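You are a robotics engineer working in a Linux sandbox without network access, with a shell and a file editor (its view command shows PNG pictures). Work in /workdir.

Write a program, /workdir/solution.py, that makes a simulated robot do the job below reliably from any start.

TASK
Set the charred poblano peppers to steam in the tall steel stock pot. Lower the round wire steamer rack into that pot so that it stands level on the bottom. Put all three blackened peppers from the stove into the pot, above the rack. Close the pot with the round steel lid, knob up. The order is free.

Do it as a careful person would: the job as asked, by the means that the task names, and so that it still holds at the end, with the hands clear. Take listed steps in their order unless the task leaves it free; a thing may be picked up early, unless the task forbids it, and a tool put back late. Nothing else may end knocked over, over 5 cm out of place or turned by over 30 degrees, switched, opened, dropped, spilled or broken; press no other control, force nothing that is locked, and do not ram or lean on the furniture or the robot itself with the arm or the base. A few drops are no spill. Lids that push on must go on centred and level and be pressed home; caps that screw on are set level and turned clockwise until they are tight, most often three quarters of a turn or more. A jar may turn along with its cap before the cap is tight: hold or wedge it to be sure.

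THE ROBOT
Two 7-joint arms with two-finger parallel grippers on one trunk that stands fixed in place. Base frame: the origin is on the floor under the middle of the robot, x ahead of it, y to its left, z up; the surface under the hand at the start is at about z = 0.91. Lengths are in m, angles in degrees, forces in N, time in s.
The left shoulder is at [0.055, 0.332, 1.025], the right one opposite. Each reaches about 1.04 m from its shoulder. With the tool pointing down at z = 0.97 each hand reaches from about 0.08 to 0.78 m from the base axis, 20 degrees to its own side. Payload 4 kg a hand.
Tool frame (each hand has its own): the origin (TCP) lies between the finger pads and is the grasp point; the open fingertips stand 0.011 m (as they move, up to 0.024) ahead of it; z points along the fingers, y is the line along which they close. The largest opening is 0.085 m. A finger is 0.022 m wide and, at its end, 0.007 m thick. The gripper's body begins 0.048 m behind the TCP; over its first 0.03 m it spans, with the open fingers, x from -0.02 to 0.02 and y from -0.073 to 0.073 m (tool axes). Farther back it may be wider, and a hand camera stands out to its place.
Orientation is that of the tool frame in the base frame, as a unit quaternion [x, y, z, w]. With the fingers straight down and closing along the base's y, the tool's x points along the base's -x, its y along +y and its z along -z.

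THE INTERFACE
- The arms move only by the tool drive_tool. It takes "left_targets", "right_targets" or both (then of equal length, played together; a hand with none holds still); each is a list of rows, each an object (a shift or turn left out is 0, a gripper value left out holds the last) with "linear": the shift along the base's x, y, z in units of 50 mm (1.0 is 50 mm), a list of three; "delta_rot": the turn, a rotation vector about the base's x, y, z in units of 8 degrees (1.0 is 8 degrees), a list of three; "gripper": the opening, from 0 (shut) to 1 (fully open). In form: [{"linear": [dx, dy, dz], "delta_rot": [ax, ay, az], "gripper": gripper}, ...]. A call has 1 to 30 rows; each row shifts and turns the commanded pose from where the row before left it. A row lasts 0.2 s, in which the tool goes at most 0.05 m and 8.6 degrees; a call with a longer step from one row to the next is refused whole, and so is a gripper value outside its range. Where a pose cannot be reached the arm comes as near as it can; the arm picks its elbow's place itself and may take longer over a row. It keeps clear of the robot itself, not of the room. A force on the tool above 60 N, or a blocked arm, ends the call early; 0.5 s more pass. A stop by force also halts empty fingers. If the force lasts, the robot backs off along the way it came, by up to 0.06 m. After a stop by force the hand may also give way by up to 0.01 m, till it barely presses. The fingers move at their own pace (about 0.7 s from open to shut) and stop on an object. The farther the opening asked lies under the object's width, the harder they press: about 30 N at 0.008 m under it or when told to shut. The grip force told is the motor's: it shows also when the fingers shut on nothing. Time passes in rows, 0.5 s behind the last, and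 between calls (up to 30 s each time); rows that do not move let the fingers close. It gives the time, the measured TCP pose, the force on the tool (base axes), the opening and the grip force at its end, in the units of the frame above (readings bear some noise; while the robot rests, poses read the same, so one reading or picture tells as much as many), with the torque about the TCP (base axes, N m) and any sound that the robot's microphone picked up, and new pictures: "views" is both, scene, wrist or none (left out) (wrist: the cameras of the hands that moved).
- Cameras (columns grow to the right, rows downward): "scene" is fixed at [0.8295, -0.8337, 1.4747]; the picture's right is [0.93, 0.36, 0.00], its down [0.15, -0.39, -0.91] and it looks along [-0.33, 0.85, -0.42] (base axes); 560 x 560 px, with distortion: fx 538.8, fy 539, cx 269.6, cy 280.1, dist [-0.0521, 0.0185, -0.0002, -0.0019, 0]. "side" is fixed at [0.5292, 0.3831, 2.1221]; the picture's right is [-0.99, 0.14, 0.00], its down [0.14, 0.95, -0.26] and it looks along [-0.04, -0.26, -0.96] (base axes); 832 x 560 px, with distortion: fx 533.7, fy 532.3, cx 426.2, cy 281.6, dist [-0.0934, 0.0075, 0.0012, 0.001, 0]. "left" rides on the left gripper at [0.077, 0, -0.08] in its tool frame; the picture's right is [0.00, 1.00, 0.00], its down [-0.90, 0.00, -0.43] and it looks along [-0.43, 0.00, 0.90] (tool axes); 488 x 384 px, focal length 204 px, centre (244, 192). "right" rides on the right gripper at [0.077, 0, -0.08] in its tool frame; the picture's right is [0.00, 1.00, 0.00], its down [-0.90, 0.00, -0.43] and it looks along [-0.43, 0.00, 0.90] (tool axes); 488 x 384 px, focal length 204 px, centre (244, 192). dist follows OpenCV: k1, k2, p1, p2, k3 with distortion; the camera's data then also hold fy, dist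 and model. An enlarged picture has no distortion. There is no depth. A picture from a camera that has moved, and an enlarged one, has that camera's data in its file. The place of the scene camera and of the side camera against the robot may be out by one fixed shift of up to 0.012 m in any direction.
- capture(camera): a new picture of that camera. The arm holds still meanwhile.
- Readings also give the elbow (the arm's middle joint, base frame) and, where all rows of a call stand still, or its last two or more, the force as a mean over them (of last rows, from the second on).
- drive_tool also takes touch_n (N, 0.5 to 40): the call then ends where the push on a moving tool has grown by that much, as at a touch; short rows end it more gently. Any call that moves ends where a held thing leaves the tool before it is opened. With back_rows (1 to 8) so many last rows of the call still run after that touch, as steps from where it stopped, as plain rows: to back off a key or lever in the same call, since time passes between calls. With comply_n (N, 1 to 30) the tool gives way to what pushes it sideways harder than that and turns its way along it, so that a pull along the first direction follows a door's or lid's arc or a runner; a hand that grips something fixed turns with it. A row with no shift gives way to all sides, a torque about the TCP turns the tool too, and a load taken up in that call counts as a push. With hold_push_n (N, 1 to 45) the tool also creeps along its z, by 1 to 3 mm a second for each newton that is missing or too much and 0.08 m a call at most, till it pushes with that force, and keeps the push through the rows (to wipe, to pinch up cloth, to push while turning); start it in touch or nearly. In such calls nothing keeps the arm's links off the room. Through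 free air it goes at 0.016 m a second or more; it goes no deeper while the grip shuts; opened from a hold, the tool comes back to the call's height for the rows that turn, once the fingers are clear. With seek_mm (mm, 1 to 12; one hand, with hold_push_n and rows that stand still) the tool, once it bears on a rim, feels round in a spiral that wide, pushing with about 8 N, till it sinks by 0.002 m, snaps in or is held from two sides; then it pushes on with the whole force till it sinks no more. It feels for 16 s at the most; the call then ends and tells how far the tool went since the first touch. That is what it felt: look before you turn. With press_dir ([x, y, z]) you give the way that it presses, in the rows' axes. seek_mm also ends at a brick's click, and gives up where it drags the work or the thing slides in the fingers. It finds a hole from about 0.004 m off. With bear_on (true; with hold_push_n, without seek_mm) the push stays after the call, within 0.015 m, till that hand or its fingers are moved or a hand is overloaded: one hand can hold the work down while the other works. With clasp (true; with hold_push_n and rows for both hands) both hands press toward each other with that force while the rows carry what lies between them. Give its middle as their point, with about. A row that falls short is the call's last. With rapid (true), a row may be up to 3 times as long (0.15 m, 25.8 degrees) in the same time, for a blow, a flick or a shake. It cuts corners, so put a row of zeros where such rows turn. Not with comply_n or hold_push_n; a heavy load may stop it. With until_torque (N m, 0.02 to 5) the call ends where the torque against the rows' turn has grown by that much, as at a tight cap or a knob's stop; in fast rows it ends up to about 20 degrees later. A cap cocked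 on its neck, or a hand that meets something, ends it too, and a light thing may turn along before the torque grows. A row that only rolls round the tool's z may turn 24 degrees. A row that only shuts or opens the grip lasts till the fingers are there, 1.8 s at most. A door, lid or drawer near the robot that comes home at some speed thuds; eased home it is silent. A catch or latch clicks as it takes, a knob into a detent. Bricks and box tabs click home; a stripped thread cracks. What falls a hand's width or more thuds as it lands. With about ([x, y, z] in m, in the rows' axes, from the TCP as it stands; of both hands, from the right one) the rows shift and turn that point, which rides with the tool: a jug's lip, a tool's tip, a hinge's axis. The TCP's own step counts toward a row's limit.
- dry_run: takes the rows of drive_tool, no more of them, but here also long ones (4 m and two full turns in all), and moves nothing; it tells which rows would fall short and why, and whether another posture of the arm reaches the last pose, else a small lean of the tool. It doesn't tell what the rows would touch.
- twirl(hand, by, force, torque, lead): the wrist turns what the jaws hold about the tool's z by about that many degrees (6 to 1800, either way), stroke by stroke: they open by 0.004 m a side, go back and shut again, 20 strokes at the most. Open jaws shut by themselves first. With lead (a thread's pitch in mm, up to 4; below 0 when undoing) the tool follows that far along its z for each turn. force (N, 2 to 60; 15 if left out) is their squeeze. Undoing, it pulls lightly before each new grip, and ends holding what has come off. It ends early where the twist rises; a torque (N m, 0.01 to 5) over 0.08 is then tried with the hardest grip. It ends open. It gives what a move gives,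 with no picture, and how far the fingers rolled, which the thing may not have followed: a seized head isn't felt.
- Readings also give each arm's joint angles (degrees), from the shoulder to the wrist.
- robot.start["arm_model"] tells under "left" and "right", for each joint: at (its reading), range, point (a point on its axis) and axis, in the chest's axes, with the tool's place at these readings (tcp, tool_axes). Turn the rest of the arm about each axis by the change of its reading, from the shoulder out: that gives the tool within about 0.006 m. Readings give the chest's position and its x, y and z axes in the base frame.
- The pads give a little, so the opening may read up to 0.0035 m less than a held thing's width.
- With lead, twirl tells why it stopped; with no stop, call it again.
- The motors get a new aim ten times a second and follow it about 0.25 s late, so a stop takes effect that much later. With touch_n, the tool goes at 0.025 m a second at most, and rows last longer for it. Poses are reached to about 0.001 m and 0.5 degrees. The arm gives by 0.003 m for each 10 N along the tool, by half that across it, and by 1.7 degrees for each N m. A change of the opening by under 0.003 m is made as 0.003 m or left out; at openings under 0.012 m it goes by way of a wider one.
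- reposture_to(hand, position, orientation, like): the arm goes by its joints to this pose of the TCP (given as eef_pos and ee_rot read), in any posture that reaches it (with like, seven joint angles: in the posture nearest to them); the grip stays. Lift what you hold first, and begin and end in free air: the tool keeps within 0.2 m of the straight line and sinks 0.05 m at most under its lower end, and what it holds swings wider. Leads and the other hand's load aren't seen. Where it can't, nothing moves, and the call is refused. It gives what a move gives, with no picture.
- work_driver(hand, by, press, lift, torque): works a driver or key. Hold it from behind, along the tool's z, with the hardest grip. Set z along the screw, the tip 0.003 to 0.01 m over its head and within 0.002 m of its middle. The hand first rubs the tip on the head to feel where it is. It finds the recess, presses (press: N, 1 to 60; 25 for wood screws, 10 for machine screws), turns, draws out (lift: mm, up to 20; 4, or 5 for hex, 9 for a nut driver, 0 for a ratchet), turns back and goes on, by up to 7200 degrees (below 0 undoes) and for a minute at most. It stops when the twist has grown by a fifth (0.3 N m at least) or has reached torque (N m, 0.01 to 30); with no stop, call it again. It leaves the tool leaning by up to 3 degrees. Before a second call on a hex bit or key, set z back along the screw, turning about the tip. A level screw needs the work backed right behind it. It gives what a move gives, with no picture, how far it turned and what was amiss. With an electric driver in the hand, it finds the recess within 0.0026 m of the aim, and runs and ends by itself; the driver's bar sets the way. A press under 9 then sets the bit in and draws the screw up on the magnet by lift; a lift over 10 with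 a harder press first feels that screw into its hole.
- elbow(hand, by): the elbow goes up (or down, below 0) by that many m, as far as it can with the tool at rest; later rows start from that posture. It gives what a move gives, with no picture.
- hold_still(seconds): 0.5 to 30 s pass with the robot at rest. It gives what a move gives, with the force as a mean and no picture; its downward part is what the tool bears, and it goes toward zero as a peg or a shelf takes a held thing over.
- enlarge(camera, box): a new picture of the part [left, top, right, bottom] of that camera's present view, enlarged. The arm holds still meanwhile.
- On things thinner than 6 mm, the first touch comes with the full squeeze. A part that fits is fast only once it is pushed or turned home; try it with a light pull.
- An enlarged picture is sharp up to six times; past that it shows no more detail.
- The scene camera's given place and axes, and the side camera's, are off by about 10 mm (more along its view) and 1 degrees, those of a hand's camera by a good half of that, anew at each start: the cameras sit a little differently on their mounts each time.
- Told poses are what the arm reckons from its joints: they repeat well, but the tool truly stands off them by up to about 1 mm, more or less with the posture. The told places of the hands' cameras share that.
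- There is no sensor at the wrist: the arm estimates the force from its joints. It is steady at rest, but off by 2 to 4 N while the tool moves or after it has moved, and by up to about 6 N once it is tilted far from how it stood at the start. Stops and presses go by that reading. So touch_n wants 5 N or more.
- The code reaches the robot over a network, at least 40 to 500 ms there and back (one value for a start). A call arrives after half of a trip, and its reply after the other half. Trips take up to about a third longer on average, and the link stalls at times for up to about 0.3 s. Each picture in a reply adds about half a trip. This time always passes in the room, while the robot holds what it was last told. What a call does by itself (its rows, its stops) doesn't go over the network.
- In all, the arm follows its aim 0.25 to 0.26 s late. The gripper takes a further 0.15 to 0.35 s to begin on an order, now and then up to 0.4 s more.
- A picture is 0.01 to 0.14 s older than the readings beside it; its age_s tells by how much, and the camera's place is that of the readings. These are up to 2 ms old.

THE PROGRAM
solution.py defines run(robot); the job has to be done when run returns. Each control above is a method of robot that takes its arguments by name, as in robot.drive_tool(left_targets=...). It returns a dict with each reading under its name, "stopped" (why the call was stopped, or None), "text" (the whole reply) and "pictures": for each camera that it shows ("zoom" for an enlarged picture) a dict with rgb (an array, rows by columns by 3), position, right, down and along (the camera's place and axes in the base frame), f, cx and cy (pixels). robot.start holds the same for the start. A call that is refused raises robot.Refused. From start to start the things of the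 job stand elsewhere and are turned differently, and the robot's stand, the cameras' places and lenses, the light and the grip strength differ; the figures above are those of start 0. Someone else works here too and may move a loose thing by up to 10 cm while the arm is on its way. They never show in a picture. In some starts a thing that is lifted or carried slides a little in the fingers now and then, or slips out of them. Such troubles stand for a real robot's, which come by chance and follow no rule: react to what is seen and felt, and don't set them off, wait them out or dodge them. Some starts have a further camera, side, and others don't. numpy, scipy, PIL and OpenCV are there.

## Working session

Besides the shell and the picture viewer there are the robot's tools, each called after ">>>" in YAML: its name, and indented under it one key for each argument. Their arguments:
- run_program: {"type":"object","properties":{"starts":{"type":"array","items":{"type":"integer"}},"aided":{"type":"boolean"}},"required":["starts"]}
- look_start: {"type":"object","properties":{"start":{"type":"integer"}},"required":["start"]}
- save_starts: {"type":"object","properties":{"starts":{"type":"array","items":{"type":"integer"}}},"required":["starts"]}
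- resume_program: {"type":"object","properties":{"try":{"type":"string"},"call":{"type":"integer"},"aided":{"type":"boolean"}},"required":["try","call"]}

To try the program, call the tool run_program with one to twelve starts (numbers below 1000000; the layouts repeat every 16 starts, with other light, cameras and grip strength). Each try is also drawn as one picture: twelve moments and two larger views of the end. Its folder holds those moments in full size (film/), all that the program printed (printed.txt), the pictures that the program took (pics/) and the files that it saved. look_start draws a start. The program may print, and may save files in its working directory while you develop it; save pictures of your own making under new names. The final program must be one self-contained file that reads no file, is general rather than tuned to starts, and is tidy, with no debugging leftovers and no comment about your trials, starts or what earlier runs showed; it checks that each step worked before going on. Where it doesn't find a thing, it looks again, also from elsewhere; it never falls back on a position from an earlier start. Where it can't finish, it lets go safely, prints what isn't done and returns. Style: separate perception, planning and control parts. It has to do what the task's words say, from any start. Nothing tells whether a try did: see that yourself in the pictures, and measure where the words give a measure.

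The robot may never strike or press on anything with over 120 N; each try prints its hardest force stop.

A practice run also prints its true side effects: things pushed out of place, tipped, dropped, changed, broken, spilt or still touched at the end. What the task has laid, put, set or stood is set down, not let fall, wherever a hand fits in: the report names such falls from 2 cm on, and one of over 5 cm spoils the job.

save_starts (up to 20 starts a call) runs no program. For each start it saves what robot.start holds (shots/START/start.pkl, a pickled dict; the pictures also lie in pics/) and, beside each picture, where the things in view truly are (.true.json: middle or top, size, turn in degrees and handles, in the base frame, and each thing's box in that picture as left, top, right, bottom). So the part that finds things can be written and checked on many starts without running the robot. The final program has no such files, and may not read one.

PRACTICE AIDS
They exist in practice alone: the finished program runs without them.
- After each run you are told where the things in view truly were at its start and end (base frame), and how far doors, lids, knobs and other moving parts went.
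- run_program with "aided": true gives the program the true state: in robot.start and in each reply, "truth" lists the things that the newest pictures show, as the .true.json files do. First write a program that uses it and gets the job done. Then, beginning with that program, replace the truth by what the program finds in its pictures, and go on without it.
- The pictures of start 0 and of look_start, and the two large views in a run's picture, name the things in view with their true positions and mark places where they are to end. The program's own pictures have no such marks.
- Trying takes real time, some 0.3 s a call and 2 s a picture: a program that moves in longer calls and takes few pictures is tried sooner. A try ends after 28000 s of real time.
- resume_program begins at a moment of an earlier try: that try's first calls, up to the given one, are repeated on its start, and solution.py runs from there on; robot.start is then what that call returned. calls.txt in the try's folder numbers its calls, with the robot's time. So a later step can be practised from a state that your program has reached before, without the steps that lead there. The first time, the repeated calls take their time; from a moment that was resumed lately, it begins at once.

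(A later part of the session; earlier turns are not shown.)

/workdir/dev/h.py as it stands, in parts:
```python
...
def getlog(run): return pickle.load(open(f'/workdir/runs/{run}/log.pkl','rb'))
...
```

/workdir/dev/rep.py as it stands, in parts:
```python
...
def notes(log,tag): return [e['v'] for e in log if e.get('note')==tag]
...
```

>>> run_program:
  starts: [2010,2011]
  aided: true

```text
start 2010: the program ran to its end; ended at 602 s after 317 calls; force stops 0; side effects: none; picture: runs/024_start2010/film.png
truly, at the start (base frame, m): steamer rack middle [0.767, 0.232, 0.931], turned 86.0 degrees; tamale pot top [0.55, -0.03, 0.917], turned 0.0 degrees; charred poblano pepper middle [0.601, -0.347, 0.968], turned 70.0 degrees; tamale pot middle [0.55, -0.03, 1.008], turned 0.0 degrees; charred poblano pepper middle [0.663, -0.315, 0.964], turned 73.0 degrees; charred poblano pepper middle [0.635, -0.434, 0.972], turned -144.0 degrees; tamale pot lid middle [0.462, 0.343, 0.942], turned -5.0 degrees; left rear burner knob middle [0.364, -0.355, 0.832], turned to 128.0 degrees (shut 0.0, open 170.0); burner cap middle [0.6, -0.375, 0.93], turned -90.0 degrees; left front burner knob middle [0.364, -0.245, 0.832], turned to 128.0 degrees (shut 0.0, open 170.0); oven dial middle [0.364, -0.55, 0.832], turned to 0.0 degrees (shut 0.0, open 270.0); burner grate middle [0.715, -0.375, 0.93], turned -90.0 degrees; tongs middle [0.457, 0.672, 0.927], turned 0.0 degrees
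truly, at the end (base frame, m): steamer rack middle [0.551, -0.029, 0.936], turned 143.0 degrees; tamale pot top [0.55, -0.03, 0.917], turned 0.0 degrees; charred poblano pepper middle [0.506, -0.048, 0.973], turned 4.0 degrees; tamale pot middle [0.55, -0.03, 1.008], turned 0.0 degrees; charred poblano pepper middle [0.559, 0.013, 0.974], turned 30.0 degrees; charred poblano pepper middle [0.583, -0.058, 0.986], turned -120.0 degrees; tamale pot lid middle [0.551, -0.03, 1.126], turned -44.0 degrees; burner cap middle [0.6, -0.375, 0.93], turned -90.0 degrees; left rear burner knob middle [0.364, -0.355, 0.832], turned to 128.0 degrees (shut 0.0, open 170.0); tongs middle [0.457, 0.672, 0.927], turned 0.0 degrees; oven dial middle [0.364, -0.55, 0.832], turned to 0.0 degrees (shut 0.0, open 270.0); burner grate middle [0.715, -0.375, 0.93], turned -90.0 degrees; left front burner knob middle [0.364, -0.245, 0.832], turned to 128.0 degrees (shut 0.0, open 170.0)
truly, parts that move: left rear burner knob turns from 0 (shut) to 170 (open) degrees: 128 at the start, 128 to 128 on the way, 128 at the end; left front burner knob turns from 0 (shut) to 170 (open) degrees: 128 at the start, 128 to 128 on the way, 128 at the end; oven dial turns from 0 (shut) to 270 (open) degrees: 0 at the start, 0 to 0 on the way, 0 at the end; dial turns from 0 (shut) to 355 (open) degrees: 0 at the start, 0 to 0 on the way, 0 at the end; top drawer slides from 0 (shut) to 475 (open) mm: 0 at the start, 0 to 0 on the way, 0 at the end; second drawer slides from 0 (shut) to 475 (open) mm: 0 at the start, 0 to 0 on the way, 0 at the end
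The peppers lie on the rack in the pot, and the lid is on.

start 2011: the program ran to its end; ended at 646 s after 361 calls; force stops 0; side effects: none; picture: runs/024_start2011/film.png
truly, at the start (base frame, m): steamer rack middle [0.83, 0.27, 0.931], turned -90.0 degrees; tamale pot top [0.494, 0.052, 0.917], turned 87.0 degrees; charred poblano pepper middle [0.651, -0.247, 0.968], turned 70.0 degrees; tamale pot middle [0.494, 0.052, 1.008], turned 87.0 degrees; charred poblano pepper middle [0.713, -0.215, 0.964], turned 73.0 degrees; charred poblano pepper middle [0.685, -0.334, 0.972], turned -144.0 degrees; tamale pot lid middle [0.499, 0.411, 0.942], turned -15.0 degrees; left rear burner knob middle [0.414, -0.255, 0.832], turned to 128.0 degrees (shut 0.0, open 170.0); oven dial middle [0.414, -0.45, 0.832], turned to 0.0 degrees (shut 0.0, open 270.0); burner cap middle [0.65, -0.275, 0.93], turned -90.0 degrees; left front burner knob middle [0.414, -0.145, 0.832], turned to 128.0 degrees (shut 0.0, open 170.0); right rear burner knob middle [0.414, -0.645, 0.832], turned to 128.0 degrees (shut 0.0, open 170.0); burner grate middle [0.765, -0.275, 0.93], turned -90.0 degrees; burner cap middle [0.65, -0.625, 0.93], turned -90.0 degrees
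truly, at the end (base frame, m): steamer rack middle [0.493, 0.053, 0.936], turned -32.0 degrees; tamale pot top [0.494, 0.052, 0.917], turned 87.0 degrees; charred poblano pepper middle [0.459, 0.074, 0.973], turned -12.0 degrees; tamale pot middle [0.494, 0.052, 1.008], turned 87.0 degrees; charred poblano pepper middle [0.51, 0.012, 0.974], turned 59.0 degrees; charred poblano pepper middle [0.528, 0.054, 1.002], turned 149.0 degrees; tamale pot lid middle [0.494, 0.052, 1.126], turned -60.0 degrees; oven dial middle [0.414, -0.45, 0.832], turned to 0.0 degrees (shut 0.0, open 270.0); burner cap middle [0.65, -0.275, 0.93], turned -90.0 degrees; left rear burner knob middle [0.414, -0.255, 0.832], turned to 128.0 degrees (shut 0.0, open 170.0); burner cap middle [0.65, -0.625, 0.93], turned -90.0 degrees; right rear burner knob middle [0.414, -0.645, 0.832], turned to 128.0 degrees (shut 0.0, open 170.0)
truly, parts that move: left rear burner knob turns from 0 (shut) to 170 (open) degrees: 128 at the start, 128 to 128 on the way, 128 at the end; oven dial turns from 0 (shut) to 270 (open) degrees: 0 at the start, 0 to 0 on the way, 0 at the end; left front burner knob turns from 0 (shut) to 170 (open) degrees: 128 at the start, 128 to 128 on the way, 128 at the end; right rear burner knob turns from 0 (shut) to 170 (open) degrees: 128 at the start, 128 to 128 on the way, 128 at the end; top drawer slides from 0 (shut) to 475 (open) mm: 0 at the start, 0 to 0 on the way, 0 at the end; dial turns from 0 (shut) to 355 (open) degrees: 0 at the start, 0 to 0 on the way, 0 at the end
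Looking again, as the left arm stopped: stopped in row 7 (left hand): the held thing left the tool; the commanded pose is now the measured one.
The peppers lie on the rack in the pot, and the lid is on.
```

```bash
cd /workdir/dev; cp final_v2.py ../solution.py; cat > t29.py <<'E'
from rep import *
def traces(run):
    log=getlog(run);F=0;S=[]
    mx=[x[1] for x in notes(log,'width') if len(x)==3][0]
    for e in log:
        if e.get('note')=='pinch': aim=e['v'][0]['width']+0.002;seq=[];S.append(seq)
        if e.get('call')=='drive_tool' and 'right_targets' in e['kw']:
            r=e['reply'];st=e['stack']
            if 'squeeze' in st:
                aim-=0.0031 if F<10 else 0.001 if F<17 else 0.0003
                seq.append('%.1f/%.1f:%.0f'%(aim*1000,r['right_gripper_width']*1000,r['right_grasp_force']))
            elif S and r['right_grasp_force']>3: seq.append('[%s %.1f:%.0f]'%('g' if 'grip' in st else 'm',r['right_gripper_width']*1000,r['right_grasp_force']))
            F=r['right_grasp_force']
    print(run,'full grip',mx)
    for q in S: print('  ',' '.join(q))
if __name__=='__main__':
    for r in sys.argv[1:]:
        for d in sorted(glob.glob('../runs/'+r+'*')): traces(d.split('/')[-1])
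E
python t29.py 024
```

```text
024_start2010 full grip 42.6
   38.9/40.9:7 35.8/40.0:17 34.8/39.6:20 34.5/39.6:20 34.2/39.6:20 33.9/39.6:20 33.6/39.6:24 33.3/39.6:25 33.0/39.6:24 32.7/39.6:24 32.4/39.6:24 32.1/39.6:24 31.8/38.0:26 [m 38.0:26] [m 38.0:26] [m 38.0:26] [m 38.0:26] [m 38.0:26] [m 38.0:25] [m 38.0:26] [m 38.0:25] [m 38.0:26] [m 38.0:26]
   53.9/54.0:0 50.8/52.0:3 47.7/50.8:9 44.6/49.7:20 44.3/49.7:20 44.0/49.7:20 43.7/49.7:20 43.4/49.1:24 43.1/49.1:24 42.8/49.1:24 42.5/49.7:24 42.2/49.7:24 41.9/49.7:24 41.6/48.8:25 [m 48.8:25] [m 48.8:24] 41.3/48.8:25 [m 48.8:25] [m 48.8:24] 41.0/48.1:25 [m 48.1:25] [m 48.1:26] [m 48.1:25] [m 48.1:25] [m 48.1:25] [m 48.1:25]
   77.9/77.9:0 74.8/76.3:4 71.7/74.3:12 70.7/74.3:11 69.7/74.0:15 68.7/73.6:19 68.4/73.6:19 68.1/73.6:21 67.8/73.6:21 67.5/73.3:24 67.2/73.3:24 66.9/73.3:24 66.6/73.3:24 66.3/73.3:24 66.0/73.3:24 65.7/72.0:26 [m 72.0:25] [m 72.0:26] [m 72.0:25] [m 72.0:25] [m 72.0:26] [m 72.0:25] [m 72.0:26] [m 72.0:26] [m 72.0:25] [m 71.6:26]
024_start2011 full grip 40.7
   38.9/41.1:9 35.8/40.5:20 35.5/40.5:19 35.2/39.9:23 34.9/39.9:23 34.6/39.9:24 34.3/39.9:23 34.0/39.9:25 [m 39.9:25] 33.7/39.9:25 33.4/39.6:32 [m 39.6:31] [m 39.6:31] [m 39.6:31] [m 39.6:31] [m 39.6:31] [m 39.6:31] [m 39.6:31] [m 39.6:31] [m 39.6:31]
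   51.9/52.4:0 48.8/50.0:15 47.8/50.0:12 46.8/50.0:13 45.8/49.6:18 45.5/49.6:18 45.2/49.6:19 44.9/49.6:20 44.6/49.1:23 44.3/49.1:24 44.0/49.1:23 43.7/49.1:23 43.4/49.1:23 43.1/49.1:24 42.8/47.9:24 42.5/47.9:24 42.2/47.9:25 41.9/47.9:24 41.6/47.3:23 41.3/47.3:24 41.0/47.3:24 40.7/47.3:24 40.4/46.4:29 [m 46.4:25] [m 46.4:25] [m 46.4:25] [m 46.4:25] [m 46.4:25] [m 46.4:25] 40.1/46.4:25 [m 46.4:25] [m 46.4:25] [m 46.4:25] [m 46.4:25]
   76.9/77.2:1 73.8/74.5:0 70.7/71.6:5 67.6/70.4:13 66.6/70.0:15 65.6/69.5:18 65.3/69.5:18 65.0/69.5:18 64.7/69.5:18 64.4/69.2:22 64.1/69.2:23 63.8/69.2:22 63.5/69.2:23 63.2/69.2:22 62.9/69.2:22 62.6/69.2:25 [m 69.2:25] [m 69.2:25] [m 69.2:25] [m 69.2:25] [m 68.0:22] [m 68.0:22] 62.3/68.0:22 62.0/68.0:21 61.7/68.0:22 61.4/68.0:25 [m 68.0:25] [m 68.0:25] [m 68.0:25] [m 67.7:25]
```

```bash
cd /workdir/runs; for s in 2010 2011; do echo == $s; awk 'NR>100 && NR<312 {d=$2-p; printf "%s%s%.1f ", (NR%5==0? $1":" : ""), ($4=="drive_tool"?"":substr($4,1,1)), d} {p=$2}' 023_start$s/calls.txt | sed -E 's/( [0-9:]*[0-9.]+ [0-9:]*e[0-9.]+){3,}/ SCAN/g'; echo; done; grep -l "broken" */printed.txt; ls 023_start2010
```

```text
== 2010
e0.4 SCAN 5.9 5.0 110:5.5 c0.4 3.0 1.4 1.5 115:1.5 1.1 1.0 1.1 1.6 120:1.0 1.1 1.1 1.0 1.2 125:1.8 1.1 1.0 1.1 1.7 130:1.1 1.8 1.1 1.6 1.5 135:2.0 6.9 2.5 6.0 c0.4 140:3.0 6.8 1.9 2.3 3.0 145:1.6 1.7 3.3 1.7 SCAN 4.7 180:4.9 5.8 c0.3 3.3 1.5 185:1.6 1.4 1.5 1.6 1.3 190:1.1 1.1 1.6 1.0 1.2 195:1.1 1.0 1.1 1.0 1.2 200:1.5 1.5 1.9 6.9 2.8 205:8.0 1.9 c0.4 2.5 6.9 210:2.2 2.6 3.1 1.5 1.9 215:3.4 1.5 SCAN 3.6 3.7 5.9 250:c0.4 3.3 1.6 1.6 1.6 255:1.4 1.7 1.2 1.0 1.0 260:1.6 1.1 1.0 1.1 1.1 265:1.1 1.1 1.1 2.0 1.4 270:1.9 1.2 6.9 2.9 7.9 275:c0.4 3.6 6.9 1.3 2.5 280:2.2 1.5 1.7 3.2 1.1 SCAN 5.6 3.7 e0.4 4.8 305:e0.3 1.8 1.2 5.7 c0.4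 310:4.1 2.2 
== 2011
e0.2 SCAN 5.5 4.1 5.3 125:c0.3 2.8 1.3 2.2 1.3 130:1.0 1.4 1.0 0.9 0.9 135:1.0 0.9 1.6 1.0 1.3 140:2.0 6.7 2.3 6.3 c0.2 145:2.3 1.5 6.8 2.0 2.1 150:3.4 1.3 1.5 3.3 1.6 SCAN 185:4.4 4.2 5.9 c0.3 2.8 190:1.5 1.5 1.4 1.9 1.5 195:1.4 0.9 1.5 0.9 1.0 200:0.9 0.9 0.9 1.5 0.9 205:1.0 0.9 1.6 1.0 1.5 210:1.0 1.4 0.9 1.5 1.8 215:1.9 6.8 2.7 6.2 c0.3 220:2.4 0.9 1.5 6.7 2.2 225:2.3 3.3 1.3 1.5 3.3 230:1.3 SCAN 3.3 3.1 5.8 c0.2 265:3.0 1.4 1.5 1.4 1.1 270:1.5 1.4 0.9 0.9 1.0 275:1.4 0.9 1.0 0.9 0.9 280:1.0 1.6 1.3 1.0 1.8 285:1.0 1.0 6.7 2.8 1.4 290:8.1 c0.2 3.2 6.7 1.1 295:2.4 2.0 1.3 1.5 3.0 300:0.9 SCAN 1.0 
calls.txt
film
film.png
pics
printed.txt
solution.py
```

```bash
cd /workdir; cat > solution.py <<'E'
def run(robot):
    print({k: robot.start.get(k) for k in ("clock", "right_eef_pos", "right_force", "right_gripper_width", "right_grasp_force", "stopped")})
E
```

```text
(no output)
```

>>> resume_program:
  try: "023_start2010"
  call: 135

```text
start 2010: the program ran to its end; ended at 257 s after 0 calls; force stops 0; side effects: chile broken; chile is still touched; picture: runs/025_start2010/film.png
truly, at the start (base frame, m): steamer rack middle [0.767, 0.232, 0.931], turned 86.0 degrees; tamale pot top [0.55, -0.03, 0.917], turned 0.0 degrees; charred poblano pepper middle [0.601, -0.347, 0.968], turned 70.0 degrees; tamale pot middle [0.55, -0.03, 1.008], turned 0.0 degrees; charred poblano pepper middle [0.663, -0.315, 0.964], turned 73.0 degrees; charred poblano pepper middle [0.635, -0.434, 0.972], turned -144.0 degrees; tamale pot lid middle [0.462, 0.343, 0.942], turned -5.0 degrees; left rear burner knob middle [0.364, -0.355, 0.832], turned to 128.0 degrees (shut 0.0, open 170.0); burner cap middle [0.6, -0.375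, 0.93], turned -90.0 degrees; left front burner knob middle [0.364, -0.245, 0.832], turned to 128.0 degrees (shut 0.0, open 170.0); oven dial middle [0.364, -0.55, 0.832], turned to 0.0 degrees (shut 0.0, open 270.0); burner grate middle [0.715, -0.375, 0.93], turned -90.0 degrees; tongs middle [0.457, 0.672, 0.927], turned 0.0 degrees
truly, at the end (base frame, m): steamer rack middle [0.55, -0.03, 0.936], turned 144.0 degrees; tamale pot top [0.55, -0.03, 0.917], turned 0.0 degrees; charred poblano pepper middle [0.602, -0.346, 1.003], turned 77.0 degrees; tamale pot middle [0.55, -0.03, 1.008], turned 0.0 degrees; charred poblano pepper middle [0.664, -0.315, 0.964], turned 74.0 degrees; charred poblano pepper middle [0.635, -0.434, 0.972], turned -144.0 degrees; tamale pot lid middle [0.462, 0.343, 0.942], turned -5.0 degrees; burner cap middle [0.6, -0.375, 0.93], turned -90.0 degrees; burner grate middle [0.715, -0.375, 0.93], turned -90.0 degrees; burner cap middle [0.83, -0.375, 0.93], turned -90.0 degrees; spoon rest middle [0.753, -0.558, 0.924], turned -1.0 degrees; left rear burner knob middle [0.364, -0.355, 0.832], turned to 128.0 degrees (shut 0.0, open 170.0); left front burner knob middle [0.364, -0.245, 0.832], turned to 128.0 degrees (shut 0.0, open 170.0); oven dial middle [0.364, -0.55, 0.832], turned to 0.0 degrees (shut 0.0, open 270.0); tongs middle [0.457, 0.672, 0.927], turned 0.0 degrees; burner cap middle [0.6, -0.725, 0.93], turned -90.0 degrees
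truly, parts that move: left rear burner knob turns from 0 (shut) to 170 (open) degrees: 128 at the start, 128 to 128 on the way, 128 at the end; left front burner knob turns from 0 (shut) to 170 (open) degrees: 128 at the start, 128 to 128 on the way, 128 at the end; oven dial turns from 0 (shut) to 270 (open) degrees: 0 at the start, 0 to 0 on the way, 0 at the end; dial turns from 0 (shut) to 355 (open) degrees: 0 at the start, 0 to 0 on the way, 0 at the end; top drawer slides from 0 (shut) to 475 (open) mm: 0 at the start, 0 to 0 on the way, 0 at the end; second drawer slides from 0 (shut) to 475 (open) mm: 0 at the start, 0 to 0 on the way, 0 at the end
{'clock': 256.8, 'right_eef_pos': [0.6001, -0.3516, 1.0133], 'right_force': [-0.8, 1.4, -1.6], 'right_gripper_width': 0.0376, 'right_grasp_force': 25.5, 'stopped': None}
```

>>> resume_program:
  try: "023_start2011"
  call: 140

```text
start 2011: the program ran to its end; ended at 260 s after 0 calls; force stops 0; side effects: chile is still touched; picture: runs/026_start2011/film.png
truly, at the start (base frame, m): steamer rack middle [0.83, 0.27, 0.931], turned -90.0 degrees; tamale pot top [0.494, 0.052, 0.917], turned 87.0 degrees; charred poblano pepper middle [0.651, -0.247, 0.968], turned 70.0 degrees; tamale pot middle [0.494, 0.052, 1.008], turned 87.0 degrees; charred poblano pepper middle [0.713, -0.215, 0.964], turned 73.0 degrees; charred poblano pepper middle [0.685, -0.334, 0.972], turned -144.0 degrees; tamale pot lid middle [0.499, 0.411, 0.942], turned -15.0 degrees; left rear burner knob middle [0.414, -0.255, 0.832], turned to 128.0 degrees (shut 0.0, open 170.0); oven dial middle [0.414, -0.45, 0.832], turned to 0.0 degrees (shut 0.0, open 270.0); burner cap middle [0.65, -0.275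, 0.93], turned -90.0 degrees; left front burner knob middle [0.414, -0.145, 0.832], turned to 128.0 degrees (shut 0.0, open 170.0); right rear burner knob middle [0.414, -0.645, 0.832], turned to 128.0 degrees (shut 0.0, open 170.0); burner grate middle [0.765, -0.275, 0.93], turned -90.0 degrees; burner cap middle [0.65, -0.625, 0.93], turned -90.0 degrees
truly, at the end (base frame, m): steamer rack middle [0.494, 0.051, 0.936], turned -33.0 degrees; tamale pot top [0.494, 0.052, 0.917], turned 87.0 degrees; charred poblano pepper middle [0.649, -0.247, 1.003], turned 71.0 degrees; tamale pot middle [0.494, 0.052, 1.008], turned 87.0 degrees; charred poblano pepper middle [0.713, -0.215, 0.964], turned 73.0 degrees; charred poblano pepper middle [0.685, -0.334, 0.972], turned -144.0 degrees; tamale pot lid middle [0.499, 0.411, 0.942], turned -15.0 degrees; burner cap middle [0.65, -0.275, 0.93], turned -90.0 degrees; burner grate middle [0.765, -0.275, 0.93], turned -90.0 degrees; burner cap middle [0.88, -0.275, 0.93], turned -90.0 degrees; spoon rest middle [0.803, -0.458, 0.924], turned -1.0 degrees; left rear burner knob middle [0.414, -0.255, 0.832], turned to 128.0 degrees (shut 0.0, open 170.0); left front burner knob middle [0.414, -0.145, 0.832], turned to 128.0 degrees (shut 0.0, open 170.0); oven dial middle [0.414, -0.45, 0.832], turned to 0.0 degrees (shut 0.0, open 270.0); burner cap middle [0.65, -0.625, 0.93], turned -90.0 degrees; burner grate middle [0.765, -0.625, 0.93], turned -90.0 degrees
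truly, parts that move: left rear burner knob turns from 0 (shut) to 170 (open) degrees: 128 at the start, 128 to 128 on the way, 128 at the end; oven dial turns from 0 (shut) to 270 (open) degrees: 0 at the start, 0 to 0 on the way, 0 at the end; left front burner knob turns from 0 (shut) to 170 (open) degrees: 128 at the start, 128 to 128 on the way, 128 at the end; right rear burner knob turns from 0 (shut) to 170 (open) degrees: 128 at the start, 128 to 128 on the way, 128 at the end; top drawer slides from 0 (shut) to 475 (open) mm: 0 at the start, 0 to 0 on the way, 0 at the end; dial turns from 0 (shut) to 355 (open) degrees: 0 at the start, 0 to 0 on the way, 0 at the end; second drawer slides from 0 (shut) to 475 (open) mm: 0 at the start, 0 to 0 on the way, 0 at the end
{'clock': 259.7, 'right_eef_pos': [0.6485, -0.2466, 1.0098], 'right_force': [-1.7, -1.5, 0.0], 'right_gripper_width': 0.0408, 'right_grasp_force': 25.1, 'stopped': None}
```

```bash
cd /workdir; cat > solution.py <<'E'
def run(robot):
    print({k: robot.start.get(k) for k in ("clock", "right_eef_pos", "right_force", "right_gripper_width", "right_grasp_force", "stopped")})
    print([l for l in robot.start["text"].split("\n") if ":" not in l[:25] or "hear" in l])
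    r = robot.capture(camera="right")
    print([t for t in r.get("truth", []) if t["name"].startswith("charred")][:1])
E
```

```text
(no output)
```

>>> resume_program:
  try: "023_start2010"
  call: 115
  aided: true

```text
start 2010: the program ran to its end; ended at 232 s after 1 calls; force stops 0; side effects: chile is still touched; picture: runs/027_start2010/film.png
truly, at the start (base frame, m): steamer rack middle [0.767, 0.232, 0.931], turned 86.0 degrees; tamale pot top [0.55, -0.03, 0.917], turned 0.0 degrees; charred poblano pepper middle [0.601, -0.347, 0.968], turned 70.0 degrees; tamale pot middle [0.55, -0.03, 1.008], turned 0.0 degrees; charred poblano pepper middle [0.663, -0.315, 0.964], turned 73.0 degrees; charred poblano pepper middle [0.635, -0.434, 0.972], turned -144.0 degrees; tamale pot lid middle [0.462, 0.343, 0.942], turned -5.0 degrees; left rear burner knob middle [0.364, -0.355, 0.832], turned to 128.0 degrees (shut 0.0, open 170.0); burner cap middle [0.6, -0.375, 0.93], turned -90.0 degrees; left front burner knob middle [0.364, -0.245, 0.832], turned to 128.0 degrees (shut 0.0, open 170.0); oven dial middle [0.364, -0.55, 0.832], turned to 0.0 degrees (shut 0.0, open 270.0); burner grate middle [0.715, -0.375, 0.93], turned -90.0 degrees; tongs middle [0.457, 0.672, 0.927], turned 0.0 degrees
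truly, at the end (base frame, m): steamer rack middle [0.55, -0.03, 0.936], turned 144.0 degrees; tamale pot top [0.55, -0.03, 0.917], turned 0.0 degrees; charred poblano pepper middle [0.602, -0.346, 0.968], turned 76.0 degrees; tamale pot middle [0.55, -0.03, 1.008], turned 0.0 degrees; charred poblano pepper middle [0.664, -0.315, 0.964], turned 74.0 degrees; charred poblano pepper middle [0.635, -0.434, 0.972], turned -144.0 degrees; tamale pot lid middle [0.462, 0.343, 0.942], turned -5.0 degrees; burner cap middle [0.6, -0.375, 0.93], turned -90.0 degrees; burner grate middle [0.715, -0.375, 0.93], turned -90.0 degrees; burner cap middle [0.83, -0.375, 0.93], turned -90.0 degrees; left rear burner knob middle [0.364, -0.355, 0.832], turned to 128.0 degrees (shut 0.0, open 170.0); spoon rest middle [0.753, -0.558, 0.924], turned -1.0 degrees; left front burner knob middle [0.364, -0.245, 0.832], turned to 128.0 degrees (shut 0.0, open 170.0); oven dial middle [0.364, -0.55, 0.832], turned to 0.0 degrees (shut 0.0, open 270.0); burner cap middle [0.6, -0.725, 0.93], turned -90.0 degrees; tongs middle [0.457, 0.672, 0.927], turned 0.0 degrees
truly, parts that move: left rear burner knob turns from 0 (shut) to 170 (open) degrees: 128 at the start, 128 to 128 on the way, 128 at the end; left front burner knob turns from 0 (shut) to 170 (open) degrees: 128 at the start, 128 to 128 on the way, 128 at the end; oven dial turns from 0 (shut) to 270 (open) degrees: 0 at the start, 0 to 0 on the way, 0 at the end; dial turns from 0 (shut) to 355 (open) degrees: 0 at the start, 0 to 0 on the way, 0 at the end; top drawer slides from 0 (shut) to 475 (open) mm: 0 at the start, 0 to 0 on the way, 0 at the end; second drawer slides from 0 (shut) to 475 (open) mm: 0 at the start,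 0 to 0 on the way, 0 at the end
{'clock': 230.8, 'right_eef_pos': [0.6, -0.351, 0.9788], 'right_force': [-2.1, 1.8, 1.9], 'right_gripper_width': 0.0403, 'right_grasp_force': 20.5, 'stopped': None}
["right joints allow a turn about the tool's z of: [290.0, -130.0]"]
[{'name': 'charred poblano pepper', 'centre': [0.602, -0.346, 0.968], 'size': [0.118, 0.045, 0.037], 'yaw': 76.0, 'tilt': 2, 'foot_top_z': [0.949, 0.988]}]
```

```bash
cd /workdir; ls; ls dev dev/parts; cat dev/final.sh dev/build.sh; cp dev/final_v2.py solution.py; cat dev/parts/30_arm.py
```

```text
__pycache__
dev
pics
runs
shots
solution.py
start0
dev:
brief.py
build.sh
collect.py
dome.py
final.sh
final_v1.py
final_v2.py
h.py
knob.png
lib0.py
lib1.py
lidtest.py
mkdata.py
mounts.pkl
parts
parts_v1
parts_v2
parts_v3
rec.py
reliefs.pkl
rep.py
scans.pkl
short.py
t1.py
t10.py
t11.py
t12.py
t13.py
t14.py
t15.py
t16.py
t17.py
t18.py
t19.py
t2.py
t20.py
t21.py
t22.py
t23.py
t24.py
t25.py
t26.py
t27.py
t28.py
t29.py
t3.py
t4.py
t5.py
t6.py
t7.py
t8.py
t9.py
trep.py
trial.py
util.py

dev/parts:
00_head.py
10_view.py
12_outline.py
14_relief.py
16_peppers.py
20_reach.py
21_hand.py
22_grasp.py
24_plans.py
30_arm.py
38_scout.py
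40_job.py
#!/bin/sh
cd /workdir; cat dev/parts/*.py | grep -v '^ *note(' > solution.py; python -m py_compile solution.py && wc -l solution.py
#!/bin/sh
cd /workdir; cat dev/parts/*.py dev/rec.py > solution.py; python -m py_compile solution.py && wc -l solution.py


# ----------------------------------------------------------------------------------------------------
# Control: one arm
# ----------------------------------------------------------------------------------------------------

class Arm:
    """Moves one arm and takes pictures with its camera."""

    def __init__(self, robot, side):
        self.robot, self.side = robot, side
        self.reach = Reach(robot.start, side)
        self.reply = robot.start
        self.mount = np.zeros(6)
        self.aim = FULL_OPENING     # the opening last asked for
        self.grasp = None           # where and how the thing in the hand was taken
        model = robot.start["arm_model"][side]
        self.pose = self._measured(np.copysign(180, model["at"][6] * model["axis"][6][2]))
        self.home = Pose(at(self.reach.shoulder + [0.36, np.copysign(0.08, self.pose.pos[1]), 0], TRAVEL_Z), 0, (10, 0))

    def _measured(self, near_yaw):
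        axes = Rotation.from_quat(self.reply[f"{self.side}_ee_rot"]).as_matrix()
        return Pose.from_axes(self.reply[f"{self.side}_eef_pos"], axes, near_yaw)

    @property
    def opening(self):
        return self.reply[f"{self.side}_gripper_width"]

    @property
    def grip_force(self):
        return self.reply[f"{self.side}_grasp_force"]

    def _drive(self, rows, **options):
        self.reply = self.robot.drive_tool(**{f"{self.side}_targets": rows}, **options)
        return self.reply["stopped"]

    def _steps(self, start, goal, stride, eased):
        """Poses from start to goal, each within reach and one row from the last."""
        turn = abs(goal.yaw - start.yaw) + np.linalg.norm(goal.lean - start.lean)
        count = max(np.linalg.norm(goal.pos - start.pos) / stride, turn / 7.0)
        shares = np.linspace(0, 1, int(count * (1.5 if eased else 1)) + 2)[1:]
        if eased:
            shares = shares ** 2 * (3 - 2 * shares)
        return [self.reach.fit(start.toward(goal, share)) for share in shares]

    def move(self, *goals, stride=0.045, touch=None):
        """Go through the goals on straight lines. Gives why it stopped short, or None."""
        path, start = [self.pose], self.pose
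        for goal in goals:
            for step in self._steps(start, goal, stride, eased=touch is None):
                last = path[-1]
                parts = int(np.degrees(Rotation.from_matrix(step.axes @ last.axes.T).magnitude()) / 7.9) + 1
                path += [last.toward(step, (k + 1) / parts) for k in range(parts)]
            start = goal
        options = {} if touch is None else {"touch_n": touch}
        for first in range(0, len(path) - 1, 30):
            leg = path[first:first + 31]
            rows = [{"linear": ((b.pos - a.pos) / 0.05).tolist(),
                     "delta_rot": (Rotation.from_matrix(b.axes @ a.axes.T).as_rotvec(degrees=True) / 8).tolist()}
                    for a, b in zip(leg, leg[1:])]
            stopped = self._drive(rows, **options)
            measured = self._measured(leg[len(leg) // 2].yaw)
            if stopped or np.linalg.norm(measured.pos - leg[-1].pos) > 0.006:
                self.pose = measured
                return stopped or "fell short"
            self.pose = leg[-1]
        return None

    def go(self, *goals, **options):
        """Move where nothing should be in the way."""
        stopped = self.move(*goals, **options)
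        if stopped:
            raise Trouble(f"the {self.side} arm stopped: {stopped}")

    def travel(self, goal, height=CLEAR_Z, stride=0.045):
        """Rise above the pot's rim, cross over and come down to the goal."""
        way = [self.pose.at_height(height)] if self.pose.pos[2] < height - 0.001 else []
        if goal.pos[2] < height - 0.001:
            way.append(goal.at_height(height))
        self.go(*way, goal, stride=stride)

    def lower(self, goal, early=0.015, beyond=0.012):
        """Sink toward the goal till something bears the load. Gives the height of that over the goal."""
        z = goal.pos[2]
        if not self.move(goal.at_height(min(z + early, self.pose.pos[2])), stride=0.005, touch=TOUCH):
            self.move(goal.at_height(z - beyond), stride=0.002, touch=TOUCH)
        return self.pose.pos[2] - z

    def grip(self, opening):
        self.aim = float(np.clip(opening, 0, FULL_OPENING))
        self._drive([{"gripper": self.aim / FULL_OPENING}])

    def squeeze(self, force):
        """Close in ever smaller steps till the fingers press with that force, or can press no harder.
        The peak at the first touch, before the aim lies well under the opening, does not count."""
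        while self.aim > max(self.opening - 0.009, 0.015):
            if self.grip_force >= force and self.aim < self.opening - 0.003:
                return
            self.grip(self.aim - (0.0031 if self.grip_force < 10 else 0.001 if self.grip_force < 17 else 0.0003))

    def reach_for(self, grasp, has_stayed, slack):
        """Put the open fingers round a thing, after a last look that it is still there."""
        hover = grasp.pose.backed_off(0.05)
        self.grip(grasp.opening)
        self.travel(hover.at_height(max(hover.pos[2], CLEAR_Z)))
        self.go(hover, stride=0.005, touch=2 * TOUCH)
        if not has_stayed(self.look()):
            raise Trouble("the thing to take has moved")
        self.grasp = grasp
        if self.move(grasp.pose, stride=0.005, touch=TOUCH):
            if self.pose.pos[2] > grasp.pose.pos[2] + slack:
                raise Trouble("the fingers met something")
            self.go(self.pose.backed_off(0.002))

    def release(self):
        """Open a little and draw the fingers out along themselves."""
        self.grip(self.opening + self.grasp.spread)
        self.grasp = None
        self.move(self.pose.backed_off(0.035), stride=0.015)

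    def rise(self):
        self.move(self.pose.at_height(TRAVEL_Z), stride=0.025)

    def let_go(self):
        """Set what is still held back where it came from, and withdraw."""
        if self.grasp:
            away = self.pose.pos - self.grasp.pose.pos
            if self.grip_force > 5 and self.opening > 0.0025 and np.linalg.norm(away) > 0.008:
                if np.linalg.norm(away[:2]) > 0.01:
                    self.rise()
                    self.move(self.grasp.pose.at_height(TRAVEL_Z), stride=0.025)
                self.lower(self.grasp.pose)
            self.release()
        self.rise()
        self.grip(FULL_OPENING)
        self.move(self.home)

    def look(self, target=None, radius=None):
        """A picture from here; with a target, enlarged to a level circle round it."""
        if target is None:
            return View(self.robot.capture(camera=self.side)["pictures"][self.side], self.opening, self.mount)
        seen = (self.pose.local(ring(radius)[:, 0] + target) - CAMERA_PLACE) @ CAMERA_AXES
        pixels = np.clip(FOCAL * seen[:, :2] / np.maximum(seen[:, 2:], 0.01) + PICTURE_SIZE / 2, 0, PICTURE_SIZE)
        box = np.concatenate([pixels.min(axis=0), pixels.max(axis=0)]).astype(int).tolist()
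        return View(self.robot.enlarge(camera=self.side, box=box)["pictures"]["zoom"], self.opening, self.mount)

    def scan(self, target, radius, camera_z, baseline):
        """Pictures of a target from over it and from six places round about."""
        views = []
        for shift in [np.zeros(2)] + [baseline * unit(angle) for angle in range(15, 360, 60)]:
            self.travel(self.reach.viewpoint(target, camera_z, shift))
            views.append(self.look(target, radius))
        return views

    def calibrate(self):
        """Find how the camera sits on its bracket from pictures of whatever lies ahead."""
        middle = at(self.reach.shoulder * [1, 0.85, 1] + [0.49, 0, 0], 1.30)
        for attempt in range(3):
            views = []
            for x, y, yaw, lean in ((0, 0, 0, 25), (0, 0, 65, 25), (0, 0.08, 0, 25), (-0.06, 0, 0, 8),
                                    (0.03, 0, 0, 45), (0, -0.04, -65, 25)):
                aim = Pose(middle + [x, y - 0.08 * attempt, 0], yaw, (lean, 0))
                self.travel(aim.to(aim.pos - aim.axes @ CAMERA_PLACE))
                views.append(self.look())
            self.mount, agreeing = calibrate(views)
            if agreeing > 80:
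                return
        raise Trouble(f"the {self.side} camera could not be calibrated")

    def unwind(self):
        """Turn the camera outward and take the posture with all joints mid-range."""
        x, y, _ = self.pose.pos
        self.move(Pose((x, y, TRAVEL_Z), self.pose.yaw / 2))
        self.reply = self.robot.reposture_to(
            hand=self.side, position=self.home.pos.tolist(), like=[0, 10, 0, 80, 0, 80, 0],
            orientation=Rotation.from_matrix(self.home.axes).as_quat().tolist())
        self.pose = self._measured(0)
```

```bash
cd /workdir; cat dev/parts/40_job.py; cat dev/t29.py
```

```text
# ----------------------------------------------------------------------------------------------------
# Control: the job
# ----------------------------------------------------------------------------------------------------

class Job:
    """The steps of the job. The left hand takes rack and lid, the right hand the peppers."""
    TRIES = 8
    PEPPER_GRIP = 25.0              # holds a pepper without crushing it
    PEPPER_BULK = 28e-6             # the least that a pepper adds to the contents of the pot
    LID_SIGHT_ERROR = (0.003, 1.5)  # the shift and tilt by which a picture of the held lid may be out

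    def __init__(self, robot):
        self.left, self.right = Arm(robot, "left"), Arm(robot, "right")
        self.scout = Scout(self.left, self.right)
        self.troubles = (Trouble, robot.Refused)
        self.contents = None        # of the pot, as last seen
        self.peppers_in = 0
        self.laid = False           # whether the last attempt let a pepper go in the pot
        self.failed_pinches = []
        self.askew_lid = None       # the lid, while it lies on the pot without being seated
        self.lid_aim = np.zeros(3)  # how far off the pot's middle to aim the lid

    def persist(self, attempt, has_worked):
        """Make attempts at a step till a look shows that it is done."""
        for _ in range(self.TRIES):
            try:
                attempt()
            except self.troubles as trouble:
                print(f"Looking again, as {trouble}.")
                note('TROUBLE', str(trouble))
                self.let_go()
            if has_worked():
                return
        raise Trouble("too many attempts have failed")

    def let_go(self):
        """Withdraw both arms, an empty one first."""
        for arm in sorted((self.left, self.right), key=lambda arm: arm.grasp is not None):
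            try:
                arm.let_go()
            except self.troubles as trouble:
                print(f"The {arm.side} arm stays where it is, as {trouble}.")

    def prepare(self):
        for arm in (self.left, self.right):
            arm.unwind()
            arm.calibrate()
            arm.travel(arm.home)

    def take_round(self, kind, seen, grasp, lift=TRAVEL_Z + 0.01):
        """Pick up the rack or the lid. Gives how it lies in the hand."""
        def has_stayed(view):
            now = find_tilted([view], kind, seen)
            note('hover', now, seen)
            return now.score > Scout.SURE and np.linalg.norm((now.pos - seen.pos)[:2]) < 0.005

        arm = self.left
        note('grasp', grasp)
        arm.reach_for(grasp, has_stayed, slack=0.006)
        arm.grip(0)
        note('width', arm.opening, arm.grip_force, grasp.width)
        if abs(arm.opening - grasp.width) > 0.008:
            raise Trouble(f"the grip missed the {kind.name}")
        held = seen.held_by(arm.pose)
        arm.go(arm.pose.at_height(lift), stride=0.025)
        return held

    def take_rack(self):
        """Pick up the rack, after turning it if it stands too far off to be pinched squarely."""
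        arm, scout = self.left, self.scout
        for _ in range(3):
            rack = scout.locate(RACK)
            grasp = plan_rack_pinch(arm.reach, rack, scout.pot)
            if grasp:
                return self.take_round(RACK, rack, grasp)
            grasp, turned = plan_rack_turn(arm.reach, rack, scout.pot)
            self.take_round(RACK, rack, grasp, lift=grasp.pose.pos[2] + 0.008)
            arm.grasp = grasp._replace(pose=turned)
            arm.go(turned.at_height(arm.pose.pos[2]))
            arm.lower(turned)
            note('turn gap', arm.pose, turned)
            arm.release()
        raise Trouble("the rack cannot be pinched squarely")

    def take_lid(self, lid):
        return self.take_round(LID, lid, plan_knob_pinch(self.left.reach, lid, self.scout.pot))

    def put_rack(self):
        """Stand the rack in the pot, after looking how it hangs in the fingers over it."""
        arm, scout = self.left, self.scout
        held = self.take_rack()
        landing = plan_rack_landing(arm.reach, held, scout.pot)[1]
        for _ in range(3):
            arm.go(landing.at_height(TRAVEL_Z), stride=0.025)
            view, planned = arm.look(), landing
            held = scout.held(view, RACK, held)
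            scout.follow_pot(view)
            landing = plan_rack_landing(arm.reach, held, scout.pot)[1]
            if np.linalg.norm(landing.pos - planned.pos) < 0.006:
                break
        note('landing', landing)
        arm.go(landing.at_height(TRAVEL_Z - 0.02))
        gap = arm.lower(landing)
        note('gap', gap)
        if gap > 0.025:
            raise Trouble("the rack did not get to the bottom")
        arm.release()
        arm.go(landing.at_height(RIM_Z), landing.at_height(TRAVEL_Z), stride=0.025)
        arm.grip(FULL_OPENING)

    def tighten(self):
        """Squeeze the pepper, which settles in the fingers as it is carried."""
        self.right.squeeze(self.PEPPER_GRIP)
        note('width', self.right.opening, self.right.grip_force)
        if self.right.opening < 0.025:
            raise Trouble("there is no pepper in the hand")

    def take_pepper(self, pepper, grasp):
        """Pick up a pepper. Gives its underside in the tool frame."""
        def has_stayed(view):
            note('dark', dark_share(view, pepper))
            return dark_share(view, pepper) > 0.65

        arm = self.right
        arm.reach_for(grasp, has_stayed, slack=0.014)
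        arm.grip(grasp.width + 0.002)
        underside = arm.pose.local(pepper.underside)
        for z in (arm.pose.pos[2] + 0.01, arm.pose.pos[2] + 0.035, TRAVEL_Z):
            self.tighten()
            arm.go(arm.pose.at_height(z), stride=0.005, touch=2 * TOUCH)
        return underside

    def put_pepper(self):
        """Move one pepper into the pot; if it meets something on the way down, keep farther from the wall."""
        scout = self.scout
        self.laid = False
        pepper, grasp = plan_pepper_pinch(self.right.reach, scout.peppers(), scout.pot, self.failed_pinches)
        note('pinch', grasp)
        try:
            underside = self.take_pepper(pepper, grasp)
        except Trouble:
            self.failed_pinches.append(grasp.pose)
            raise
        for margin in (0.014, 0.03):
            if self.lay_pepper(underside, margin):
                scout.loose_peppers = [other for other in scout.loose_peppers if other is not pepper]
                self.laid = True
                return
        raise Trouble("the pepper did not get down to the rack")

    def lay_pepper(self, underside, margin):
        """Take the held pepper down into the pot and let it go there, if it gets far enough."""
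        arm, scout = self.right, self.scout

        def plan():
            landing = plan_pepper_landing(arm.reach, underside, min(arm.opening + 0.012, FULL_OPENING),
                                          scout.pot, self.contents, self.peppers_in < 2, margin)
            return landing, landing.to(at(scout.pot.pos - landing.axes @ underside.mean(axis=0), TRAVEL_Z))

        self.tighten()
        arm.go(plan()[1], stride=0.025)
        scout.follow_pot(arm.look())
        landing, entry = plan()
        note('landing', landing, arm.opening, arm.grip_force)
        arm.go(entry, stride=0.025)
        self.tighten()
        if not arm.move(entry.at_height(RIM_Z), landing.at_height(landing.pos[2] + 0.05), stride=0.005, touch=TOUCH):
            arm.lower(landing, beyond=0.03)
        note('gap', arm.pose.pos[2] - landing.pos[2])
        down = arm.pose.pos[2] < landing.pos[2] + 0.04
        if down:
            arm.release()
        arm.go(arm.pose.at_height(RIM_Z), entry, stride=0.025)
        if down:
            arm.grip(FULL_OPENING)
        return down

    def pot_has_filled(self):
        """Whether one more pepper is seen in the pot. Laying one may make the heap settle."""
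        before, self.contents = self.contents, self.scout.contents()
        expected = self.PEPPER_BULK * self.peppers_in if self.laid else before.bulk
        return self.contents.bulk > expected + self.PEPPER_BULK

    def take_lid_off(self):
        """Set a lid that lies askew on the pot back where it came from, and aim off for its miss."""
        arm, scout = self.left, self.scout
        held = self.take_lid(self.askew_lid)
        self.lid_aim -= limited(at(self.askew_lid.pos - scout.pot.pos, 0), 0.0025)
        rest = scout.last_seen[LID.name].pos
        arm.grasp = arm.grasp._replace(pose=pose_for(held, rest, arm.reach.heading(rest)))
        arm.let_go()

    def put_lid(self):
        """Lay the lid on the pot, while the right hand's camera makes sure that the pot has stayed."""
        arm, watcher, scout = self.left, self.right, self.scout
        if self.askew_lid:
            self.take_lid_off()
        scout.locate(POT)
        held = self.take_lid(scout.locate(LID))
        watcher.travel(watcher.reach.viewpoint(scout.pot.pos, 1.32, stand_off=0.24))
        seat, yaw = scout.pot.pos + self.lid_aim, arm.reach.heading(scout.pot.pos)
        arm.go(pose_for(held, seat, yaw).at_height(TRAVEL_Z + 0.01), stride=0.025)
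        held = scout.held(arm.look(), LID, held).drawn_toward(held, *self.LID_SIGHT_ERROR)
        view = watcher.look(scout.pot.pos, 0.15).mask(held.carried_by(arm.pose).points(LID.outline), 0.015)
        seen = find_round([view], POT, scout.pot.pos[:2], 0.11)[0]
        note('watcher', seen, scout.pot)
        if np.linalg.norm(seen.pos - scout.pot.pos) > 0.018:
            raise Trouble("the pot has moved")
        landing = pose_for(held, seat, yaw)
        arm.go(landing.at_height(TRAVEL_Z + 0.01))
        gap = arm.lower(landing, early=0.02, beyond=0.015)
        note('gap', gap)
        if gap > 0.02:
            raise Trouble("the lid did not get down to the pot")
        arm.release()
        arm.grip(FULL_OPENING)
        watcher.travel(watcher.home)

    def pot_is_closed(self):
        """Whether the lid is seen on the pot with its rim down all round."""
        lid = self.scout.lid_on_pot()
        seated = lid is not None and lid.points(LID.rim)[:, 2].max() < RIM_Z + 0.0083
        self.askew_lid = None if seated else lid
        return seated

    def place_rack(self):
        self.scout.locate(POT)
        self.persist(self.put_rack, self.scout.rack_is_in)
        self.left.travel(self.left.home)
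        self.contents = self.scout.contents()

    def place_pepper(self):
        self.persist(self.put_pepper, self.pot_has_filled)
        self.peppers_in += 1

    def place_lid(self):
        self.right.travel(self.right.home)
        self.persist(self.put_lid, self.pot_is_closed)
        self.left.travel(self.left.home)


def run(robot):
    """Do the steps in turn; if one cannot be done, let go and say what is left."""
    job = Job(robot)
    steps = [("setting up the cameras", job.prepare), ("the rack", job.place_rack),
             *((f"pepper {number}", job.place_pepper) for number in (1, 2, 3)), ("the lid", job.place_lid)]
    try:
        while steps:
            steps[0][1]()
            steps.pop(0)
        print("The peppers lie on the rack in the pot, and the lid is on.")
    except job.troubles as trouble:
        print(f"Not done, as {trouble}: {', '.join(name for name, _ in steps)}.")
        job.let_go()
from rep import *
def traces(run):
    log=getlog(run);F=0;S=[]
    mx=[x[1] for x in notes(log,'width') if len(x)==3][0]
    for e in log:
        if e.get('note')=='pinch': aim=e['v'][0]['width']+0.002;seq=[];S.append(seq)
        if e.get('call')=='drive_tool' and 'right_targets' in e['kw']:
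            r=e['reply'];st=e['stack']
            if 'squeeze' in st:
                aim-=0.0031 if F<10 else 0.001 if F<17 else 0.0003
                seq.append('%.1f/%.1f:%.0f'%(aim*1000,r['right_gripper_width']*1000,r['right_grasp_force']))
            elif S and r['right_grasp_force']>3: seq.append('[%s %.1f:%.0f]'%('g' if 'grip' in st else 'm',r['right_gripper_width']*1000,r['right_grasp_force']))
            F=r['right_grasp_force']
    print(run,'full grip',mx)
    for q in S: print('  ',' '.join(q))
if __name__=='__main__':
    for r in sys.argv[1:]:
        for d in sorted(glob.glob('../runs/'+r+'*')): traces(d.split('/')[-1])
```

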